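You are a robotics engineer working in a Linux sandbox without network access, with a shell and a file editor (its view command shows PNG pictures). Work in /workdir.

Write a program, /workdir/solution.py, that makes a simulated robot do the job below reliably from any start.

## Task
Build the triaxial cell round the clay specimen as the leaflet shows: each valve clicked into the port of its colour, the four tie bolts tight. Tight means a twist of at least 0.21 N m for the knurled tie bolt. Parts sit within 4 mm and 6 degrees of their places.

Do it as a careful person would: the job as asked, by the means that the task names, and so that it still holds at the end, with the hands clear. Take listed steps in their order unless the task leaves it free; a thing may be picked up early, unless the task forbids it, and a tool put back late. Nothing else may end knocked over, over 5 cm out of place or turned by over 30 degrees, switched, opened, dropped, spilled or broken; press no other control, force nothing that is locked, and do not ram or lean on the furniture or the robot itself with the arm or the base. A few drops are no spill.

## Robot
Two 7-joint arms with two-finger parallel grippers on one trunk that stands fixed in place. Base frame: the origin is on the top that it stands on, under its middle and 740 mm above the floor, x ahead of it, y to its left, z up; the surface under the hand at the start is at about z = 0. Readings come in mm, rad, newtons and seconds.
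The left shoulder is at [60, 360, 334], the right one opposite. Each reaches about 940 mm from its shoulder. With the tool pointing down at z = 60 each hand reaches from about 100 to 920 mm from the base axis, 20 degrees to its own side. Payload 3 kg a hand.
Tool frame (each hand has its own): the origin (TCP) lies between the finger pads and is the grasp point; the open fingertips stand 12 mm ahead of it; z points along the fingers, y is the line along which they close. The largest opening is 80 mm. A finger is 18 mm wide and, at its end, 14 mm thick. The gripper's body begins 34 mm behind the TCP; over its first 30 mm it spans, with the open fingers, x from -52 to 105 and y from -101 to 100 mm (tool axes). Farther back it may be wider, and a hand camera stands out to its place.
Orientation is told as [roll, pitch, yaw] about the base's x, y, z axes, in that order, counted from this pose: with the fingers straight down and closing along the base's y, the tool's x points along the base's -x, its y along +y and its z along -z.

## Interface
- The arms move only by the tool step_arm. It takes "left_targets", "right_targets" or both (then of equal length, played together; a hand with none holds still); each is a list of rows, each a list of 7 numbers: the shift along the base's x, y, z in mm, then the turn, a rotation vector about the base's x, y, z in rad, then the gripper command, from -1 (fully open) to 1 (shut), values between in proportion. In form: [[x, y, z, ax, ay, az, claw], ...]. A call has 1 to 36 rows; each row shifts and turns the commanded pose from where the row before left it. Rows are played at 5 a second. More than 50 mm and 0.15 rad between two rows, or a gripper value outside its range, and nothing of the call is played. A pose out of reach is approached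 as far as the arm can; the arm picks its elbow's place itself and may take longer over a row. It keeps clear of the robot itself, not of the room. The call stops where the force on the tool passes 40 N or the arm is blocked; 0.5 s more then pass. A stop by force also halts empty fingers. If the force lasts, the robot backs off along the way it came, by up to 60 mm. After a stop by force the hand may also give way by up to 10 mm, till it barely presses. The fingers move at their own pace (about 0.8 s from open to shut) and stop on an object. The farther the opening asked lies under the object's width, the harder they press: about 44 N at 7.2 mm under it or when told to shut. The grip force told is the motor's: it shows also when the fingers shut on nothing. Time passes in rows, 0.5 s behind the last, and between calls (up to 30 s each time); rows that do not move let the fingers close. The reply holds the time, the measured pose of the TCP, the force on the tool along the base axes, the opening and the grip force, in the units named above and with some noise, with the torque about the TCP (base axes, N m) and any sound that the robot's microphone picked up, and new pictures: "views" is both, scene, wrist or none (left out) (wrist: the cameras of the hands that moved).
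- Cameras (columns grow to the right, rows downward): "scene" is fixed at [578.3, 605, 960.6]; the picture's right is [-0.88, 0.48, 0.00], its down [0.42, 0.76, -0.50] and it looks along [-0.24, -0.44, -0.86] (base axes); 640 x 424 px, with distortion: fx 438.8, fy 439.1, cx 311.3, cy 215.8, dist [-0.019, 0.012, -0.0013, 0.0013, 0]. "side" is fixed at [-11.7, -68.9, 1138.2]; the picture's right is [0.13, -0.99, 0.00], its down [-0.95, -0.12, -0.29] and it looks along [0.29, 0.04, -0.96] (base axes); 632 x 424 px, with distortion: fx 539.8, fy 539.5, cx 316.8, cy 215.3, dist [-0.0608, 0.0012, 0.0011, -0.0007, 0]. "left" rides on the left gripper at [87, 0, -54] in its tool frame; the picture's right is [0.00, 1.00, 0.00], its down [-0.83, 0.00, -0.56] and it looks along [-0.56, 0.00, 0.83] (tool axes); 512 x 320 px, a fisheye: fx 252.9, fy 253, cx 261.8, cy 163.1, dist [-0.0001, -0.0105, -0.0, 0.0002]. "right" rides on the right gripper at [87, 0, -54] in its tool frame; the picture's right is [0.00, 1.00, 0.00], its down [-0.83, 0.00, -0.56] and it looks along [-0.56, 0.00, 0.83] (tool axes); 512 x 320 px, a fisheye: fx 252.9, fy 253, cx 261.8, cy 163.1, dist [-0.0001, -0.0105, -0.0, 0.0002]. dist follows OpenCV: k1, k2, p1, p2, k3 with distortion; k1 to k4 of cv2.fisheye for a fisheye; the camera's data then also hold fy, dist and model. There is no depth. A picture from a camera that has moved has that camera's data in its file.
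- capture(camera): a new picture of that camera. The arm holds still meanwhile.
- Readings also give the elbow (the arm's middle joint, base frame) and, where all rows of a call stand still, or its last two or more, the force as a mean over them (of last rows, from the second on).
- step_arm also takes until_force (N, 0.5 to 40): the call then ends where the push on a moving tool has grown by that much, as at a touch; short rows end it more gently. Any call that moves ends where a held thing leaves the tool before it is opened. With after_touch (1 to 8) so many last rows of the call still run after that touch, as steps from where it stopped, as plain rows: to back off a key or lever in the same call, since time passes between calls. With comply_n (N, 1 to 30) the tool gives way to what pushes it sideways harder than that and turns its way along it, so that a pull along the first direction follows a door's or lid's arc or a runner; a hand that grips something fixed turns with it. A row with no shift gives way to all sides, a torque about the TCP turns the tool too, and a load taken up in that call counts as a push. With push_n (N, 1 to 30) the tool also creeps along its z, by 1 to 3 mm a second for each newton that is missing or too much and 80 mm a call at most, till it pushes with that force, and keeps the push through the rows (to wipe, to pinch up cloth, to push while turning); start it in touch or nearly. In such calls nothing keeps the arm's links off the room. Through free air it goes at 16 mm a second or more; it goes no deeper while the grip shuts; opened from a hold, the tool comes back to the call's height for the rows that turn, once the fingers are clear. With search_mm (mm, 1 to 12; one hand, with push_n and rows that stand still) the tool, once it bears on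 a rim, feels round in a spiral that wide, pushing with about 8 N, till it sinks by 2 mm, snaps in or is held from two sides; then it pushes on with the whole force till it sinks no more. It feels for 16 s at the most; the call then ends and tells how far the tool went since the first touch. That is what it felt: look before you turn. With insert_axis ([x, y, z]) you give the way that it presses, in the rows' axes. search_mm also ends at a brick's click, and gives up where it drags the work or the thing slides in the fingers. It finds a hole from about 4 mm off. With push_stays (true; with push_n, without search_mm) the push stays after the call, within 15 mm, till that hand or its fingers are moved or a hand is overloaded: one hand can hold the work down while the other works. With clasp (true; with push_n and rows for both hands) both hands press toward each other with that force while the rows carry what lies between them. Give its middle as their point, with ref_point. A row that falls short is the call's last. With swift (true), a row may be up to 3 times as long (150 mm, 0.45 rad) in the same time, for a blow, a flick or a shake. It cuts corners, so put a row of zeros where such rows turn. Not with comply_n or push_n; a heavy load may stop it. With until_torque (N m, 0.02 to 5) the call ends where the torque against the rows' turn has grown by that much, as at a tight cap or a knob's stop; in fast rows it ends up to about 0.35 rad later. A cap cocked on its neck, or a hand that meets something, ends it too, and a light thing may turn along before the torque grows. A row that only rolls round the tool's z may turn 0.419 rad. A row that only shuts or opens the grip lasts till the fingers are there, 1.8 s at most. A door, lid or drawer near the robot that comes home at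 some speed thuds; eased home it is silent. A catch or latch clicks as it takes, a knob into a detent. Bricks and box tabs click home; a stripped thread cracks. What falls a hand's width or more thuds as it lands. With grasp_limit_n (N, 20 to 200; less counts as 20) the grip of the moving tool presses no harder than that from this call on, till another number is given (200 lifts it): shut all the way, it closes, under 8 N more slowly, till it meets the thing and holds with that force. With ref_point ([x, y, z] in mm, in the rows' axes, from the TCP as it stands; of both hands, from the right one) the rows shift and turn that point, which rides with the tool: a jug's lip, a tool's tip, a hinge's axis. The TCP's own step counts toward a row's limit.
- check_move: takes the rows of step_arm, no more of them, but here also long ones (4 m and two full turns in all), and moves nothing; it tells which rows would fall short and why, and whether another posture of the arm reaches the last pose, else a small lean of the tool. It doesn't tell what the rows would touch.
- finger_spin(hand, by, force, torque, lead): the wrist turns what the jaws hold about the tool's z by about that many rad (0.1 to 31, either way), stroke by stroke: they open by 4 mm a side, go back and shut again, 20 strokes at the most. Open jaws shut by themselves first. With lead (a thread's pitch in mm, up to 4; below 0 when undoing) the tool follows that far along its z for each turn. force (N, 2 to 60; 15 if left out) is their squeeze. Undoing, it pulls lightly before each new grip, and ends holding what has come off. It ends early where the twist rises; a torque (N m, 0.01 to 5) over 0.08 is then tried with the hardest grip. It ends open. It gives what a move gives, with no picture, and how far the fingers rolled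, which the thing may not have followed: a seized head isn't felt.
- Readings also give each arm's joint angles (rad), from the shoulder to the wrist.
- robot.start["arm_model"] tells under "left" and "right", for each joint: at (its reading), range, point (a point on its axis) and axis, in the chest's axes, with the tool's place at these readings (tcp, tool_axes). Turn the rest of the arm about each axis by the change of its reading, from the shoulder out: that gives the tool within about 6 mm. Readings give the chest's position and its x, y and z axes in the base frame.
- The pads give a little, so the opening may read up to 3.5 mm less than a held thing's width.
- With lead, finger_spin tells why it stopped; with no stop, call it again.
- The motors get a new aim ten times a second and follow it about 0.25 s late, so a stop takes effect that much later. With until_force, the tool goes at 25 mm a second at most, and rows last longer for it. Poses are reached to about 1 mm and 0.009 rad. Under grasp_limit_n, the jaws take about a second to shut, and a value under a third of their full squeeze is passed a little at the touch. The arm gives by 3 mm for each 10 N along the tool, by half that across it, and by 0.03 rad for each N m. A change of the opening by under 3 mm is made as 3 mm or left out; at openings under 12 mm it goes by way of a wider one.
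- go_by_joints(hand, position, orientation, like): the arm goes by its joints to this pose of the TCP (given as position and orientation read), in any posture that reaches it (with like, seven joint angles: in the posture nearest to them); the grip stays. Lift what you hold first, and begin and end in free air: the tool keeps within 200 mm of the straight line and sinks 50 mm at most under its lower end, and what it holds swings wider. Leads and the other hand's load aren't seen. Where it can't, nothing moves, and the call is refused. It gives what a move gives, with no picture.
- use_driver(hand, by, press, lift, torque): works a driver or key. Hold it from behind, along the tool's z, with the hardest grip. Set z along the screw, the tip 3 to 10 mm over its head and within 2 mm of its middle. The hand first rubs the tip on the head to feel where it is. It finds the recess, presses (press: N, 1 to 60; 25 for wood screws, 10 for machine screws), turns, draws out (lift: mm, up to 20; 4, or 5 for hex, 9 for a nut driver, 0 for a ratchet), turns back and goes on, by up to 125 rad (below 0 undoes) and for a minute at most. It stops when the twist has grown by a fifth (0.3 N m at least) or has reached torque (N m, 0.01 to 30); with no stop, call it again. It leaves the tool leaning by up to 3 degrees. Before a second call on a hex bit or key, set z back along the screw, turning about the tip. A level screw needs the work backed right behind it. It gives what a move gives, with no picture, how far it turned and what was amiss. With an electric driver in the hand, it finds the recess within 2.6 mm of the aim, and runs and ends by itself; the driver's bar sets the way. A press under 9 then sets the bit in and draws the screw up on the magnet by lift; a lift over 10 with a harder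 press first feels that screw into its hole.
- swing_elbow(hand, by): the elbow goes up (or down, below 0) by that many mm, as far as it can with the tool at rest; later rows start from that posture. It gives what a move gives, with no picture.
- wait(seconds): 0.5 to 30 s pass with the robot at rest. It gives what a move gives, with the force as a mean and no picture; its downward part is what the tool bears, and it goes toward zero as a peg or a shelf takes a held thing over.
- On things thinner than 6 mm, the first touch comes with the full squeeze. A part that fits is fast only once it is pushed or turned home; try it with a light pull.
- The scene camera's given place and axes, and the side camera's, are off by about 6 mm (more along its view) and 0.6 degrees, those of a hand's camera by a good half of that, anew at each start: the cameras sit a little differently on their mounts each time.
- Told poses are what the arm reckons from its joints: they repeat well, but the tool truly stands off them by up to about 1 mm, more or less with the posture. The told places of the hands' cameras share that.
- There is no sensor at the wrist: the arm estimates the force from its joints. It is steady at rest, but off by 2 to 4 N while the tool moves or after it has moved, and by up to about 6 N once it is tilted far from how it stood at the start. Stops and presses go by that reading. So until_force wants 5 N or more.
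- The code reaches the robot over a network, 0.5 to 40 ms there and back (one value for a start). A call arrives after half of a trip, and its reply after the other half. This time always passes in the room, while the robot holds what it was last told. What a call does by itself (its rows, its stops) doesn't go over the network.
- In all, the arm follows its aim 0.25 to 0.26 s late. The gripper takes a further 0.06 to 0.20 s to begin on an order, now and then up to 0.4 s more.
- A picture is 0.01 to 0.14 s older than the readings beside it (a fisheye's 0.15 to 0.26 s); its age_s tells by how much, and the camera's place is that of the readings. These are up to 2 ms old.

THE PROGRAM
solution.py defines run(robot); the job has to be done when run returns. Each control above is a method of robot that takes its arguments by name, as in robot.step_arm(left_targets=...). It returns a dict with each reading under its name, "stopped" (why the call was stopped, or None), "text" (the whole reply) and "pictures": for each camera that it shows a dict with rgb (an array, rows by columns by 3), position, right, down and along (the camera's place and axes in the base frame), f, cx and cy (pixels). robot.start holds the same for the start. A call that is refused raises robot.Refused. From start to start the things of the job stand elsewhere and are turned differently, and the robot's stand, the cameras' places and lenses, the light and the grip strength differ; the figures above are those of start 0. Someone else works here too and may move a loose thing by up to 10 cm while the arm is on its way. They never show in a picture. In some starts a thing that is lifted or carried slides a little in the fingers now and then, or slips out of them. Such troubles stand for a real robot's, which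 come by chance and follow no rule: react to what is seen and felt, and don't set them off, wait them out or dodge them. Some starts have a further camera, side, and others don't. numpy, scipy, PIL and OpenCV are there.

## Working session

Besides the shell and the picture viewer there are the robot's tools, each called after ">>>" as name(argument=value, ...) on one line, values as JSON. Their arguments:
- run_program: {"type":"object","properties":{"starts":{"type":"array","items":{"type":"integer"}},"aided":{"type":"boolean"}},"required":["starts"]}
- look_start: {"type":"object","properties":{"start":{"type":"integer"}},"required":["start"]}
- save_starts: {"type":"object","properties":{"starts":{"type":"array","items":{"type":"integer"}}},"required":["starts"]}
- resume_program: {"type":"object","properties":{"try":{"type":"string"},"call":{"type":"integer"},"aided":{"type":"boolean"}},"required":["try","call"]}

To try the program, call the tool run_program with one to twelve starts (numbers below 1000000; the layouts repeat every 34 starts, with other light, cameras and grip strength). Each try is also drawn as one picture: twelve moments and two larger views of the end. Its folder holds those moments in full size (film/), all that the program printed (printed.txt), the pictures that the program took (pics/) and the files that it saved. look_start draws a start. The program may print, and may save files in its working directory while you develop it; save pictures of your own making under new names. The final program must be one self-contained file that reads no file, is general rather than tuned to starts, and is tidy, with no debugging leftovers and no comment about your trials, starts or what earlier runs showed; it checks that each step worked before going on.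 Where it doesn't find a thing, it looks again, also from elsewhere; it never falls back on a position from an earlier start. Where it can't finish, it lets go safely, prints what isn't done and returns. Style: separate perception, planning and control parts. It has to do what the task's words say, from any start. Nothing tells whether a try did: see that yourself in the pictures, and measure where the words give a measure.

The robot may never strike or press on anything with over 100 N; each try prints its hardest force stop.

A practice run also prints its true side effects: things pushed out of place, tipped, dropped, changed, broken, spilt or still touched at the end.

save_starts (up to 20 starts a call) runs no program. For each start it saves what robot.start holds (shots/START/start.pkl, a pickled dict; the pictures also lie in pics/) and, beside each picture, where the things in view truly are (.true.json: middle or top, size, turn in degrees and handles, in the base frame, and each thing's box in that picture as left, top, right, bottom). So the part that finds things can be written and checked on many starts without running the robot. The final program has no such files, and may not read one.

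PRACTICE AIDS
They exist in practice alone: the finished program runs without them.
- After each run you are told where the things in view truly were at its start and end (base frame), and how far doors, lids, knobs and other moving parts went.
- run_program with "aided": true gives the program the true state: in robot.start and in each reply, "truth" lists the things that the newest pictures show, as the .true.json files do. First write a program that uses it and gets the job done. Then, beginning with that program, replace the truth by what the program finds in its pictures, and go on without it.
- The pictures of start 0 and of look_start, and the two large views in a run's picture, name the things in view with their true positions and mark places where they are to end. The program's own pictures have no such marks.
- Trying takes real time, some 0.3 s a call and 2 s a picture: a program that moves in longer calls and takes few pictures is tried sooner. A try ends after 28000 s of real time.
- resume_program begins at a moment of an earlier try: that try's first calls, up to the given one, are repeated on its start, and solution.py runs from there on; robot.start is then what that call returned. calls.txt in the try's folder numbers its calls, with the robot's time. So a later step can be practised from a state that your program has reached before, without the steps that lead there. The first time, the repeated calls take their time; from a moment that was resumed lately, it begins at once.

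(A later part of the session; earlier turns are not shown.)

```bash
cd /workdir; ls runs | tail -8; ls runs/024*; grep -n "==" runs/024*/log.txt | head -30; sed -n 1,140p runs/024*/log.txt | cut -c1-330
```

```text
019_start46
020_start28
021_start28
021_start46
022_start28
022_start46
023_start28
024_start28
calls.txt
end.pkl
film
film.png
log.txt
pics
printed.txt
shots.pkl
snaps.pkl
solution.py
start.pkl
1:[ 917.4] == run_down bolt 1
25:[1012.4] == run_down bolt 2
54:[1125.7] == run_down bolt 3
78:[1217.8] == run_down bolt 4
102:[1310.3] == draw_tight bolt 1
127:[1414.6] == draw_tight bolt 2
255:[1931.4] == recover
256:[1935.5] == draw_tight bolt 2
266:[1963.2] == draw_tight bolt 3
385:[2448.4] == recover
386:[2452.4] == draw_tight bolt 3
442:[2670.4] == draw_tight bolt 4
467:[2778.2] == draw_tight bolt 1
477:[2803.8] == draw_tight bolt 2
520:[2965.5] == draw_tight bolt 3
592:[3260.5] == draw_tight bolt 4
641:[3455.4] == recover
642:[3458.5] == draw_tight bolt 4
664:[3529.2] == draw_tight bolt 1
796:[4051.8] == recover
797:[4056.2] == draw_tight bolt 1
935:[4609.7] == recover
936:[4613.8] == draw_tight bolt 1
1088:[5221.7] == recover
1089:[5225.8] == draw_tight bolt 1
1248:[5858.0] == recover
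1249:[5862.0] == draw_tight bolt 1
1395:[6446.0] == recover
1396:[6450.1] == draw_tight bolt 1
[ 917.4] == run_down bolt 1
[ 917.4]    best_for_either left cost 2.6 own 0.0
[ 917.4]    best_for_either ('bolt 1', 'left cost 2.6 own 0.0')
[ 928.6]    around plate #0 q0.77 n180 moved [-0.6 -0.4  0. ] err [-0.2  0.  -0.2] tilt 0.0/0 yaw 0.1
[ 928.6]    measure refit base #0 q0.98 n219 moved [ 0.2 -0.1  0. ] err [0.2 0.4 0. ] tilt 0.0/0 yaw 0.1
[ 931.9]     step_arm {'until_force': 9} L p=[211.8, 44.5, 203.5] F=[-1.5, 0.3, -0.9] Tz=0.05 w=38.2 g=0.1 
[ 933.2]     step_arm {'grasp_limit_n': 20} L p=[211.8, 44.5, 203.3] F=[-1.2, -0.1, -1.2] Tz=0.04 w=27.6 g=19.5 
[ 937.1]     state L p=[209.4, 45.4, 202.1] F=[-10.2, 6.4, 5.7] Tz=-0.12 w=27.0 g=18.9 [] [([210.0, 45.0, 114.0], 33.0), ([298.0, 52.0, 115.0], -59.0), ([290.0, 141.0, 107.0], -92.0), ([203.0, 133.0, 115.0], -41.0)]
[ 938.2]     step_arm {'until_force': 6} L p=[209.4, 45.4, 202.1] F=[-4.9, 2.2, 0.0] Tz=-0.07 w=27.0 g=18.9 @ 3 (left hand): touch
[ 938.2]    is_held_down True
[ 944.7]     step_arm {'grasp_limit_n': 20} L p=[210.4, 45.1, 202.4] F=[-9.8, 3.8, -2.0] Tz=-0.14 w=28.0 g=19.3 
[ 948.1]     state L p=[210.5, 45.2, 201.4] F=[-6.5, 1.9, -0.5] Tz=0.03 w=27.8 g=18.5 [] [([211.0, 45.0, 113.0], 141.0), ([298.0, 52.0, 115.0], -59.0), ([290.0, 141.0, 107.0], -93.0), ([203.0, 133.0, 115.0], -41.0)]
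[ 954.3]     step_arm {'grasp_limit_n': 20} L p=[210.6, 45.4, 201.5] F=[-4.7, 2.3, -2.5] Tz=-0.05 w=27.6 g=18.9 
[ 957.7]     state L p=[210.4, 45.2, 200.5] F=[-7.1, 3.9, -1.9] Tz=-0.01 w=27.6 g=19.1 [] [([211.0, 45.0, 112.0], -112.0), ([298.0, 52.0, 115.0], -59.0), ([290.0, 141.0, 107.0], -93.0), ([203.0, 133.0, 115.0], -41.0)]
[ 965.6]     step_arm {'grasp_limit_n': 20} L p=[210.6, 45.0, 200.4] F=[-12.7, 4.8, 2.1] Tz=-0.06 w=27.6 g=19.0 
[ 969.1]     state L p=[209.5, 45.3, 199.4] F=[-8.7, 3.4, -0.4] Tz=0.13 w=27.2 g=17.3 [] [([210.0, 45.0, 111.0], 2.0), ([298.0, 52.0, 115.0], -59.0), ([290.0, 141.0, 107.0], -93.0), ([203.0, 133.0, 115.0], -41.0)]
[ 976.8]     step_arm {'grasp_limit_n': 20} L p=[210.0, 44.3, 200.3] F=[-3.7, 0.5, -2.4] Tz=0.01 w=28.0 g=18.8 
[ 980.2]     state L p=[211.1, 45.0, 199.0] F=[-1.8, 5.1, -1.0] Tz=0.04 w=28.0 g=18.7 [] [([211.0, 45.0, 111.0], 110.0), ([298.0, 52.0, 115.0], -59.0), ([290.0, 141.0, 107.0], -93.0), ([203.0, 133.0, 115.0], -41.0)]
[ 987.2]     step_arm {'grasp_limit_n': 20} L p=[210.9, 45.7, 198.8] F=[-5.6, 2.0, -0.3] Tz=0.1 w=27.6 g=18.7 
[ 990.8]     state L p=[210.1, 45.3, 197.8] F=[-7.3, -2.0, -2.5] Tz=-0.07 w=27.6 g=18.4 [] [([211.0, 45.0, 110.0], -144.0), ([298.0, 52.0, 115.0], -59.0), ([290.0, 141.0, 107.0], -93.0), ([203.0, 133.0, 115.0], -41.0)]
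[ 997.8]     step_arm {'grasp_limit_n': 20} L p=[210.9, 45.2, 197.5] F=[-5.6, 3.3, -1.8] Tz=-0.13 w=27.8 g=19.1 
[1001.2]     state L p=[210.2, 45.1, 196.6] F=[-12.0, 0.7, 0.8] Tz=-0.09 w=27.6 g=19.1 [] [([211.0, 45.0, 109.0], -35.0), ([298.0, 52.0, 115.0], -59.0), ([290.0, 141.0, 107.0], -93.0), ([203.0, 133.0, 115.0], -41.0)]
[1007.5]     step_arm {'grasp_limit_n': 20} L p=[210.4, 45.1, 196.8] F=[-11.0, 4.0, 1.8] Tz=0.04 w=27.8 g=18.8 
[1009.7]     state L p=[210.4, 45.0, 196.4] F=[-8.6, -0.2, 0.3] Tz=-0.08 w=27.8 g=19.7 [] [([211.0, 45.0, 108.0], -143.0), ([298.0, 52.0, 115.0], -59.0), ([290.0, 141.0, 107.0], -93.0), ([203.0, 133.0, 115.0], -41.0)]
[1012.4] == run_down bolt 2
[1012.4]    best_for_either right cost 2.7 own 0.0
[1012.4]    best_for_either ('bolt 2', 'right cost 2.7 own 0.0')
[1029.6]    around plate #1 q0.81 n185 moved [ 0.6 -1.1  0. ] err [ 0.5 -0.  -0.2] tilt 0.0/0 yaw -0.8
[1029.6]    measure refit base #1 q0.99 n201 moved [-0.2 -0.   0. ] err [ 1.  -0.7  0. ] tilt 0.0/0 yaw -0.3
[1032.8]     step_arm {'until_force': 9} R p=[291.9, 140.1, 203.7] F=[-0.5, -0.6, 1.1] Tz=0.03 w=38.0 g=0.1 
[1036.3]     step_arm {'grasp_limit_n': 20} R p=[291.0, 139.1, 203.8] F=[0.7, -0.2, 1.4] Tz=0.04 w=27.6 g=18.2 
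[1039.7]     state R p=[291.2, 139.4, 202.8] F=[-0.9, -2.1, 4.2] Tz=0.1 w=27.6 g=19.6 [] [([211.0, 45.0, 108.0], -143.0), ([298.0, 52.0, 115.0], -59.0), ([291.0, 139.0, 107.0], 14.0), ([203.0, 133.0, 115.0], -41.0)]
[1041.0]     step_arm {'until_force': 6} R p=[291.7, 140.4, 205.8] F=[0.1, -0.4, 0.4] Tz=-0.02 w=27.6 g=18.8 @ 3 (right hand): touch
[1042.1]     step_arm {'until_force': 6.0} R p=[291.7, 140.3, 205.8] F=[0.0, -0.2, 0.5] Tz=-0.02 w=27.6 g=19.3 @ 3 (right hand): touch
[1042.1]    is_held_down False
[1047.9]     step_arm {'grasp_limit_n': 20} R p=[291.1, 139.2, 203.4] F=[0.0, -0.2, 1.6] Tz=-0.08 w=26.8 g=19.1 
[1051.4]     state R p=[292.1, 140.0, 202.4] F=[2.5, 4.8, 0.7] Tz=-0.04 w=26.8 g=19.1 [] [([211.0, 45.0, 108.0], -143.0), ([298.0, 52.0, 115.0], -59.0), ([291.0, 140.0, 111.0], 122.0), ([203.0, 133.0, 115.0], -41.0)]
[1052.5]     step_arm {'until_force': 6} R p=[292.1, 140.0, 202.4] F=[2.1, 1.5, 0.4] Tz=-0.04 w=26.8 g=19.0 @ 3 (right hand): touch
[1052.5]    is_held_down True
[1059.1]     step_arm {'grasp_limit_n': 20} R p=[291.1, 139.6, 202.0] F=[-0.7, -0.3, 0.9] Tz=0.05 w=27.6 g=17.5 
[1062.6]     state R p=[291.8, 140.0, 201.1] F=[3.9, 1.2, 2.6] Tz=-0.16 w=27.6 g=17.9 [] [([210.0, 45.0, 108.0], -143.0), ([298.0, 52.0, 115.0], -59.0), ([291.0, 140.0, 110.0], -130.0), ([203.0, 133.0, 115.0], -41.0)]
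[1069.7]     step_arm {'grasp_limit_n': 20} R p=[291.2, 139.2, 201.7] F=[1.0, -0.9, 0.9] Tz=0.02 w=27.2 g=18.7 
[1073.2]     state R p=[292.1, 139.9, 201.1] F=[1.7, 1.8, 0.6] Tz=-0.03 w=27.2 g=18.4 [] [([210.0, 45.0, 108.0], -143.0), ([298.0, 52.0, 115.0], -59.0), ([291.0, 140.0, 110.0], -23.0), ([203.0, 133.0, 115.0], -41.0)]
[1079.6]     step_arm {'grasp_limit_n': 20} R p=[291.5, 139.7, 200.7] F=[0.5, -0.1, 1.3] Tz=-0.09 w=27.6 g=18.4 
[1083.8]     state R p=[291.6, 139.9, 199.1] F=[0.5, -1.5, 1.1] Tz=-0.07 w=27.4 g=18.2 [] [([211.0, 45.0, 108.0], -143.0), ([298.0, 52.0, 115.0], -59.0), ([291.0, 140.0, 109.0], 87.0), ([203.0, 133.0, 115.0], -41.0)]
[1090.9]     step_arm {'grasp_limit_n': 20} R p=[291.3, 139.7, 199.5] F=[-0.9, 0.8, -0.3] Tz=-0.1 w=27.6 g=18.5 
[1094.3]     state R p=[291.7, 140.1, 198.8] F=[-1.2, -1.3, 2.9] Tz=-0.08 w=27.6 g=18.9 [] [([211.0, 45.0, 108.0], -143.0), ([298.0, 52.0, 115.0], -59.0), ([291.0, 140.0, 108.0], -165.0), ([203.0, 133.0, 115.0], -41.0)]
[1100.4]     step_arm {'grasp_limit_n': 20} R p=[291.4, 139.7, 198.4] F=[-0.6, 0.9, 0.4] Tz=-0.1 w=26.8 g=19.1 
[1104.0]     state R p=[291.3, 140.1, 197.6] F=[0.1, -0.7, 0.9] Tz=0.07 w=27.2 g=20.4 [] [([211.0, 45.0, 108.0], -143.0), ([298.0, 52.0, 115.0], -59.0), ([291.0, 140.0, 107.0], -32.0), ([203.0, 133.0, 115.0], -41.0)]
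[1109.2]     step_arm {'grasp_limit_n': 20} R p=[291.4, 139.6, 198.1] F=[0.5, -1.6, 1.6] Tz=-0.11 w=27.6 g=19.1 
[1112.6]     state R p=[293.7, 139.8, 197.0] F=[6.5, -1.0, 0.6] Tz=0.08 w=28.0 g=22.9 [] [([211.0, 45.0, 108.0], -140.0), ([299.0, 52.0, 115.0], -60.0), ([292.0, 140.0, 107.0], -42.0), ([204.0, 133.0, 115.0], -41.0)]
[1120.6]     step_arm {'grasp_limit_n': 20} R p=[291.7, 139.2, 197.6] F=[0.4, -0.3, 1.6] Tz=-0.03 w=27.2 g=19.1 
[1122.8]     state R p=[291.9, 140.9, 196.2] F=[2.6, 4.0, 0.4] Tz=0.18 w=28.0 g=21.5 [] [([211.0, 45.0, 108.0], -138.0), ([299.0, 52.0, 115.0], -60.0), ([293.0, 139.0, 107.0], -46.0), ([205.0, 133.0, 115.0], -41.0)]
[1125.7] == run_down bolt 3
[1125.7]    best_for_either left cost 2.0 own 0.0
[1125.7]    best_for_either ('bolt 3', 'left cost 2.0 own 0.0')
[1136.3]    around plate #2 q0.76 n225 moved [1.  2.3 0. ] err [ 0.4  1.2 -0.2] tilt 0.0/1 yaw 0.3
[1136.3]    measure refit base #2 q0.99 n61 moved [-0.5 -1.3  0. ] err [0.1 1.3 0. ] tilt 0.0/0 yaw -0.1
[1138.9]     step_arm {'until_force': 9} L p=[300.0, 53.3, 203.6] F=[-1.6, -1.7, -1.8] Tz=0.1 w=37.8 g=0.0 
[1140.2]     step_arm {'grasp_limit_n': 20} L p=[300.5, 52.5, 203.9] F=[-0.8, -4.9, -2.6] Tz=0.02 w=28.0 g=18.6 
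[1143.6]     state L p=[298.0, 52.8, 203.0] F=[-9.4, -5.4, 1.4] Tz=0.0 w=28.0 g=18.6 [] [([211.0, 45.0, 108.0], -138.0), ([299.0, 52.0, 114.0], 48.0), ([293.0, 139.0, 107.0], -45.0), ([205.0, 133.0, 115.0], -41.0)]
[1144.7]     step_arm {'until_force': 6} L p=[298.0, 52.8, 203.0] F=[-6.2, -2.9, -0.4] Tz=0.01 w=28.0 g=18.1 @ 3 (left hand): touch
[1144.7]    is_held_down True
[1151.1]     step_arm {'grasp_limit_n': 20} L p=[300.0, 52.3, 203.2] F=[-1.4, -4.5, -1.5] Tz=-0.08 w=27.2 g=18.5 
[1154.5]     state L p=[298.9, 52.3, 202.7] F=[-4.5, -6.5, -2.3] Tz=0.03 w=26.8 g=18.2 [] [([211.0, 45.0, 108.0], -138.0), ([299.0, 52.0, 113.0], 152.0), ([292.0, 140.0, 107.0], -45.0), ([205.0, 133.0, 115.0], -41.0)]
[1161.5]     step_arm {'grasp_limit_n': 20} L p=[300.4, 52.6, 201.5] F=[-0.7, -5.8, -0.6] Tz=0.01 w=28.0 g=19.6 
[1165.0]     state L p=[298.1, 53.0, 200.5] F=[-7.9, -2.4, -0.9] Tz=0.09 w=28.0 g=19.1 [] [([211.0, 45.0, 108.0], -138.0), ([299.0, 52.0, 112.0], -100.0), ([293.0, 140.0, 107.0], -45.0), ([205.0, 133.0, 115.0], -41.0)]
[1172.7]     step_arm {'grasp_limit_n': 20} L p=[300.5, 52.8, 200.5] F=[2.7, -6.0, -3.6] Tz=-0.04 w=27.6 g=19.0 
[1176.1]     state L p=[299.0, 52.1, 199.5] F=[-5.4, -8.0, -1.0] Tz=0.04 w=27.0 g=19.2 [] [([211.0, 45.0, 108.0], -138.0), ([299.0, 52.0, 111.0], 2.0), ([292.0, 140.0, 107.0], -45.0), ([205.0, 133.0, 115.0], -41.0)]
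[1183.1]     step_arm {'grasp_limit_n': 20} L p=[300.4, 52.9, 200.4] F=[-1.4, -3.0, -1.6] Tz=-0.02 w=28.0 g=18.9 
[1186.5]     state L p=[298.3, 52.9, 199.4] F=[-8.2, 0.8, -3.0] Tz=0.03 w=28.0 g=18.8 [] [([211.0, 45.0, 108.0], -137.0), ([299.0, 52.0, 110.0], 110.0), ([293.0, 140.0, 107.0], -45.0), ([205.0, 133.0, 115.0], -41.0)]
[1193.5]     step_arm {'grasp_limit_n': 20} L p=[300.5, 52.6, 198.9] F=[1.5, -5.1, -2.0] Tz=0.0 w=27.6 g=19.5 
[1197.1]     state L p=[298.1, 53.1, 198.1] F=[-8.5, -4.6, -0.9] Tz=-0.05 w=27.6 g=18.4 [] [([211.0, 45.0, 108.0], -137.0), ([299.0, 52.0, 109.0], -143.0), ([293.0, 140.0, 107.0], -45.0), ([205.0, 133.0, 115.0], -41.0)]
[1203.2]     step_arm {'grasp_limit_n': 20} L p=[300.1, 52.8, 198.1] F=[-1.9, -3.9, -2.5] Tz=0.02 w=27.6 g=18.9 
[1206.6]     state L p=[298.6, 53.1, 197.1] F=[-3.9, -5.9, -2.0] Tz=-0.04 w=27.6 g=18.9 [] [([211.0, 46.0, 108.0], -137.0), ([299.0, 52.0, 109.0], -35.0), ([292.0, 140.0, 107.0], -45.0), ([205.0, 133.0, 115.0], -41.0)]
[1212.9]     step_arm {'grasp_limit_n': 20} L p=[299.2, 52.3, 197.1] F=[-1.8, -4.1, -0.6] Tz=0.09 w=27.8 g=18.1 
[1215.1]     state L p=[299.1, 52.2, 196.8] F=[-1.1, -5.1, -0.2] Tz=0.02 w=27.8 g=18.3 [] [([211.0, 46.0, 108.0], -137.0), ([299.0, 52.0, 108.0], -142.0), ([292.0, 140.0, 107.0], -45.0), ([205.0, 133.0, 115.0], -41.0)]
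[1217.8] == run_down bolt 4
[1217.8]    best_for_either right cost 2.9 own 0.0
[1217.8]    best_for_either ('bolt 4', 'right cost 2.9 own 0.0')
[1233.8]    around plate #3 q0.86 n212 moved [ 0.8 -0.9  0. ] err [ 1.2  0.3 -0.2] tilt 0.0/1 yaw 0.6
[1233.8]    measure refit base #3 q0.98 n111 moved [-0.6  0.5  0. ] err [ 0.6 -0.1  0. ] tilt 0.0/0 yaw 0.6
[1236.4]     step_arm {'until_force': 9} R p=[205.2, 134.0, 203.0] F=[-0.7, 0.4, 0.6] Tz=0.1 w=38.0 g=0.1 
[1239.1]     step_arm {'grasp_limit_n': 20} R p=[204.9, 132.9, 203.4] F=[-2.2, -1.2, 0.6] Tz=-0.02 w=27.6 g=18.9 
[1242.6]     state R p=[205.7, 133.4, 202.8] F=[-0.5, -2.0, 2.8] Tz=-0.02 w=27.4 g=19.0 [] [([211.0, 46.0, 108.0], -137.0), ([299.0, 52.0, 108.0], -142.0), ([292.0, 140.0, 107.0], -45.0), ([205.0, 133.0, 114.0], 66.0)]
[1243.8]     step_arm {'until_force': 6} R p=[205.7, 133.4, 202.8] F=[0.1, -1.0, -0.1] Tz=-0.03 w=27.4 g=18.6 @ 3 (right hand): touch
[1243.8]    is_held_down True
[1250.2]     step_arm {'grasp_limit_n': 20} R p=[205.7, 134.4, 202.4] F=[0.5, 0.2, 1.6] Tz=0.02 w=27.8 g=19.0 
[1253.7]     state R p=[204.2, 133.7, 202.0] F=[-6.1, -2.6, 0.6] Tz=-0.05 w=27.8 g=18.6 [] [([211.0, 46.0, 108.0], -137.0), ([299.0, 52.0, 108.0], -142.0), ([293.0, 140.0, 107.0], -45.0), ([205.0, 133.0, 113.0], 174.0)]
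[1259.9]     step_arm {'grasp_limit_n': 20} R p=[205.2, 133.4, 201.8] F=[0.0, -0.5, 0.8] Tz=-0.15 w=27.8 g=19.2 
[1263.4]     state R p=[205.4, 133.6, 201.0] F=[-0.6, -0.4, 0.8] Tz=-0.03 w=27.8 g=18.9 [] [([211.0, 46.0, 108.0], -137.0), ([299.0, 52.0, 108.0], -142.0), ([293.0, 140.0, 107.0], -45.0), ([205.0, 133.0, 112.0], -78.0)]
[1268.5]     step_arm {'grasp_limit_n': 20} R p=[205.3, 134.0, 200.9] F=[0.1, 4.0, -0.1] Tz=0.01 w=27.2 g=19.0 
[1272.0]     state R p=[205.2, 133.7, 200.2] F=[-0.6, 0.8, -0.3] Tz=0.03 w=27.2 g=17.8 [] [([211.0, 46.0, 108.0], -137.0), ([299.0, 52.0, 108.0], -142.0), ([293.0, 140.0, 107.0], -45.0), ([205.0, 133.0, 111.0], 33.0)]
[1277.1]     step_arm {'grasp_limit_n': 20} R p=[205.1, 133.2, 199.8] F=[0.4, 0.3, 0.5] Tz=0.02 w=28.0 g=18.3 
[1280.5]     state R p=[205.5, 133.7, 199.1] F=[-1.0, -0.3, 0.2] Tz=0.06 w=28.0 g=18.2 [] [([211.0, 46.0, 108.0], -137.0), ([299.0, 52.0, 108.0], -142.0), ([293.0, 140.0, 107.0], -45.0), ([205.0, 133.0, 110.0], 141.0)]
[1285.5]     step_arm {'grasp_limit_n': 20} R p=[205.4, 134.1, 199.1] F=[-0.2, 0.6, 0.1] Tz=0.05 w=27.6 g=18.8 
[1288.9]     state R p=[204.7, 133.7, 198.3] F=[-2.4, -0.9, 0.7] Tz=-0.05 w=27.6 g=18.8 [] [([211.0, 46.0, 108.0], -137.0), ([299.0, 52.0, 108.0], -142.0), ([292.0, 140.0, 107.0], -45.0), ([205.0, 133.0, 109.0], -112.0)]
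[1296.4]     step_arm {'grasp_limit_n': 20} R p=[205.2, 133.7, 197.7] F=[0.0, 0.8, 0.2] Tz=0.02 w=27.6 g=18.6 
[1299.9]     state R p=[204.9, 133.8, 197.0] F=[-0.8, -0.2, 1.1] Tz=0.01 w=27.6 g=19.1 [] [([211.0, 46.0, 108.0], -137.0), ([299.0, 52.0, 108.0], -142.0), ([293.0, 140.0, 107.0], -45.0), ([205.0, 133.0, 109.0], -4.0)]
[1305.7]     step_arm {'grasp_limit_n': 20} R p=[205.2, 133.9, 197.3] F=[-0.2, 3.7, -0.9] Tz=-0.04 w=27.8 g=18.7 
[1308.1]     state R p=[205.2, 133.7, 197.0] F=[1.8, 1.7, 0.6] Tz=0.1 w=27.8 g=19.2 [] [([211.0, 46.0, 108.0], -137.0), ([299.0, 52.0, 108.0], -142.0), ([293.0, 140.0, 107.0], -45.0), ([205.0, 133.0, 108.0], -112.0)]
[1310.3] == draw_tight bolt 1
[1310.3]    best_for_either right cost 3.0 own 1.8
[1310.3]    best_for_either ('bolt 1', 'right cost 3.0 own 1.8')
[1317.0]    around plate #4 q0.80 n179 moved [-0.5  1.2  0. ] err [-0.3  1.5 -0.2] tilt 0.0/1 yaw 0.4
[1317.0]    measure refit base #4 q0.98 n141 moved [ 0.2 -0.6  0. ] err [0.3 0.4 0. ] tilt 0.0/0 yaw 0.6
[1319.6]     step_arm {'until_force': 9} R p=[212.8, 47.2, 196.4] F=[0.0, 0.5, 1.5] Tz=0.05 w=37.8 g=0.1 
[1322.9]     step_arm {'grasp_limit_n': 200} R p=[211.1, 46.4, 197.5] F=[-2.3, -0.5, 0.0] Tz=-0.14 w=27.2 g=37.9 
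[1335.9]     step_arm {'until_torque': 0.3} R p=[212.6, 46.2, 197.3] F=[4.0, -1.6, 0.2] Tz=0.06 w=27.2 g=37.7 
[1342.0]     state R p=[212.6, 46.2, 197.3] F=[3.8, -1.6, 0.5] Tz=-0.03 w=27.2 g=38.0 [0.11 1.8 ] [([211.0, 46.0, 108.0], 120.0), ([299.0, 52.0, 108.0], -142.0), ([292.0, 140.0, 107.0], -45.0), ([205.0, 133.0, 108.0], -112.0)]
[1346.7]     step_arm {'grasp_limit_n': 200} R p=[211.4, 46.4, 195.6] F=[-2.5, -2.8, 1.2] Tz=-0.08 w=28.0 g=38.3 
[1353.2]     step_arm {'until_torque': 0.3} R p=[212.2, 46.1, 195.4] F=[0.1, -5.7, 0.7] Tz=0.06 w=28.0 g=37.9 
[1359.3]     state R p=[212.2, 46.2, 195.4] F=[0.3, -5.3, 0.7] Tz=-0.03 w=28.0 g=37.0 [0.1 1.8] [([211.0, 46.0, 108.0], 17.0), ([299.0, 52.0, 108.0], -142.0), ([292.0, 140.0, 107.0], -45.0), ([205.0, 133.0, 108.0], -112.0)]
[1363.3]     step_arm {'grasp_limit_n': 200} R p=[211.1, 46.3, 196.3] F=[-3.4, -2.5, 2.5] Tz=0.02 w=27.2 g=37.5 
[1367.8]     step_arm {'until_torque': 0.3} R p=[211.8, 46.4, 195.8] F=[0.3, -0.8, 1.1] Tz=-0.06 w=27.2 g=38.1 @ 11 (right hand): the torque grew by the amount asked; the commanded pose is now the measured one
[1374.8]     state R p=[211.9, 46.3, 195.8] F=[1.8, 0.5, 0.1] Tz=0.04 w=27.2 g=37.7 [0.12 1.23] [([211.0, 46.0, 107.0], -54.0), ([299.0, 52.0, 108.0], -142.0), ([292.0, 140.0, 107.0], -45.0), ([205.0, 133.0, 108.0], -112.0)]
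[1376.0]     step_arm {'until_torque': 0.3} R p=[211.9, 46.3, 195.7] F=[-0.3, 0.0, 1.7] Tz=-0.08 w=27.2 g=38.0 @ 3 (right hand): the torque grew by the amount asked; the commanded pose is now the measured one
[1383.0]     state R p=[212.0, 46.2, 195.7] F=[-1.1, -0.3, 1.4] Tz=0.15 w=27.2 g=37.7 [0.25 1.61] [([211.0, 46.0, 107.0], -76.0), ([299.0, 52.0, 108.0], -142.0), ([292.0, 140.0, 107.0], -45.0), ([205.0, 133.0, 108.0], -112.0)]
[1388.7]     step_arm {'grasp_limit_n': 200} R p=[210.7, 46.7, 194.9] F=[-3.1, -1.5, 1.0] Tz=-0.16 w=27.2 g=38.2 
[1389.6]     step_arm {'until_torque': 0.3} R p=[210.9, 46.6, 194.9] F=[0.6, -2.9, 2.4] Tz=-0.22 w=27.0 g=38.1 @ 2 (right hand): the torque grew by the amount asked; the commanded pose is now the measured one
[1396.7]     state R p=[211.0, 46.6, 194.9] F=[0.4, 0.8, 0.8] Tz=-0.08 w=27.0 g=38.2 [0.13 0.24] [([211.0, 45.0, 107.0], -89.0), ([299.0, 52.0, 108.0], -142.0), ([292.0, 140.0, 107.0], -45.0), ([205.0, 133.0, 108.0], -112.0)]
[1397.6]     step_arm {'until_torque': 0.3} R p=[211.1, 46.7, 194.9] F=[1.4, 0.6, 0.4] Tz=-0.16 w=27.0 g=37.7 @ 3 (right hand): the torque grew by the amount asked; the commanded pose is now the measured one
[1404.8]     state R p=[211.4, 47.0, 194.5] F=[0.7, -0.2, 2.2] Tz=-0.19 w=27.0 g=37.6 [0.13 0.53] [([211.0, 45.0, 107.0], -105.0), ([299.0, 52.0, 108.0], -142.0), ([292.0, 140.0, 107.0], -45.0), ([205.0, 133.0, 108.0], -112.0)]
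[1405.6]     step_arm {'until_torque': 0.3} R p=[211.5, 47.0, 194.5] F=[-0.1, -0.3, 1.8] Tz=-0.01 w=27.0 g=38.6 @ 2 (right hand): the torque grew by the amount asked; the commanded pose is now the measured one
[1412.6]     state R p=[211.7, 47.3, 194.3] F=[2.3, 2.5, 1.9] Tz=0.4 w=27.2 g=38.4 [0.45 0.74] [([211.0, 45.0, 107.0], -115.0), ([299.0, 52.0, 108.0], -142.0), ([292.0, 140.0, 107.0], -45.0), ([205.0, 133.0, 108.0], -112.0)]
[1414.6]    draw_tight angle 5.95 total turns 6.15
[1414.6] == draw_tight bolt 2
[1414.6]    best_for_either right cost 3.1 own 1.8
[1414.6]    best_for_either ('bolt 2', 'right cost 3.1 own 1.8')
[1419.7]    around plate #5 q0.91 n245 moved [-1.4 -1.8  0. ] err [ 0.3 -0.4 -0.2] tilt 0.0/0 yaw -0.1
[1419.7]    measure refit base #5 q0.98 n69 moved [1.5 1.  0. ] err [ 0.3 -0.4  0. ] tilt 0.0/0 yaw 0.4
[1423.9]     step_arm {'until_force': 9} R p=[292.5, 139.1, 197.0] F=[0.4, -1.0, 1.6] Tz=0.09 w=38.2 g=0.1 
[1424.8]     step_arm {'grasp_limit_n': 200} R p=[293.1, 139.5, 197.0] F=[2.9, 1.8, 1.4] Tz=0.03 w=27.2 g=38.0 
[1431.7]     step_arm {'until_torque': 0.3} R p=[293.1, 139.4, 197.1] F=[2.1, 3.4, 2.0] Tz=-0.18 w=27.2 g=37.9 @ 2 (right hand): the torque grew by the amount asked; the commanded pose is now the measured one
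[1438.8]     state R p=[292.9, 139.7, 197.4] F=[0.3, -1.0, 2.2] Tz=0.18 w=27.4 g=37.7 [0.05 0.2 ] [([211.0, 46.0, 107.0], -115.0), ([299.0, 52.0, 108.0], -142.0), ([292.0, 140.0, 107.0], -45.0), ([205.0, 133.0, 108.0], -112.0)]
[1439.6]     step_arm {'until_torque': 0.3} R p=[292.9, 139.6, 197.4] F=[0.9, -1.4, 1.0] Tz=-0.21 w=27.6 g=38.1 @ 2 (right hand): the torque grew by the amount asked; the commanded pose is now the measured one
[1446.6]     state R p=[292.8, 139.7, 197.4] F=[-0.6, -1.7, 2.0] Tz=-0.12 w=27.2 g=38.0 [-0.27  0.43] [([211.0, 46.0, 107.0], -115.0), ([299.0, 52.0, 108.0], -142.0), ([292.0, 140.0, 107.0], -45.0), ([205.0, 133.0, 108.0], -112.0)]
[1447.6]     step_arm {'until_torque': 0.3} R p=[292.7, 139.8, 197.4] F=[-0.9, 0.8, -0.4] Tz=-0.12 w=26.8 g=38.1 @ 3 (right hand): the torque grew by the amount asked; the commanded pose is now the measured one
[1454.6]     state R p=[292.7, 140.0, 197.4] F=[1.1, -0.3, 1.3] Tz=0.17 w=27.4 g=38.3 [-0.05  0.73] [([211.0, 46.0, 107.0], -115.0), ([299.0, 52.0, 108.0], -142.0), ([292.0, 140.0, 107.0], -45.0), ([205.0, 133.0, 108.0], -112.0)]
[1455.4]     step_arm {'until_torque': 0.3} R p=[292.7, 139.9, 197.4] F=[-0.4, 0.1, 1.2] Tz=-0.36 w=27.6 g=37.9 @ 2 (right hand): the torque grew by the amount asked; the commanded pose is now the measured one
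```

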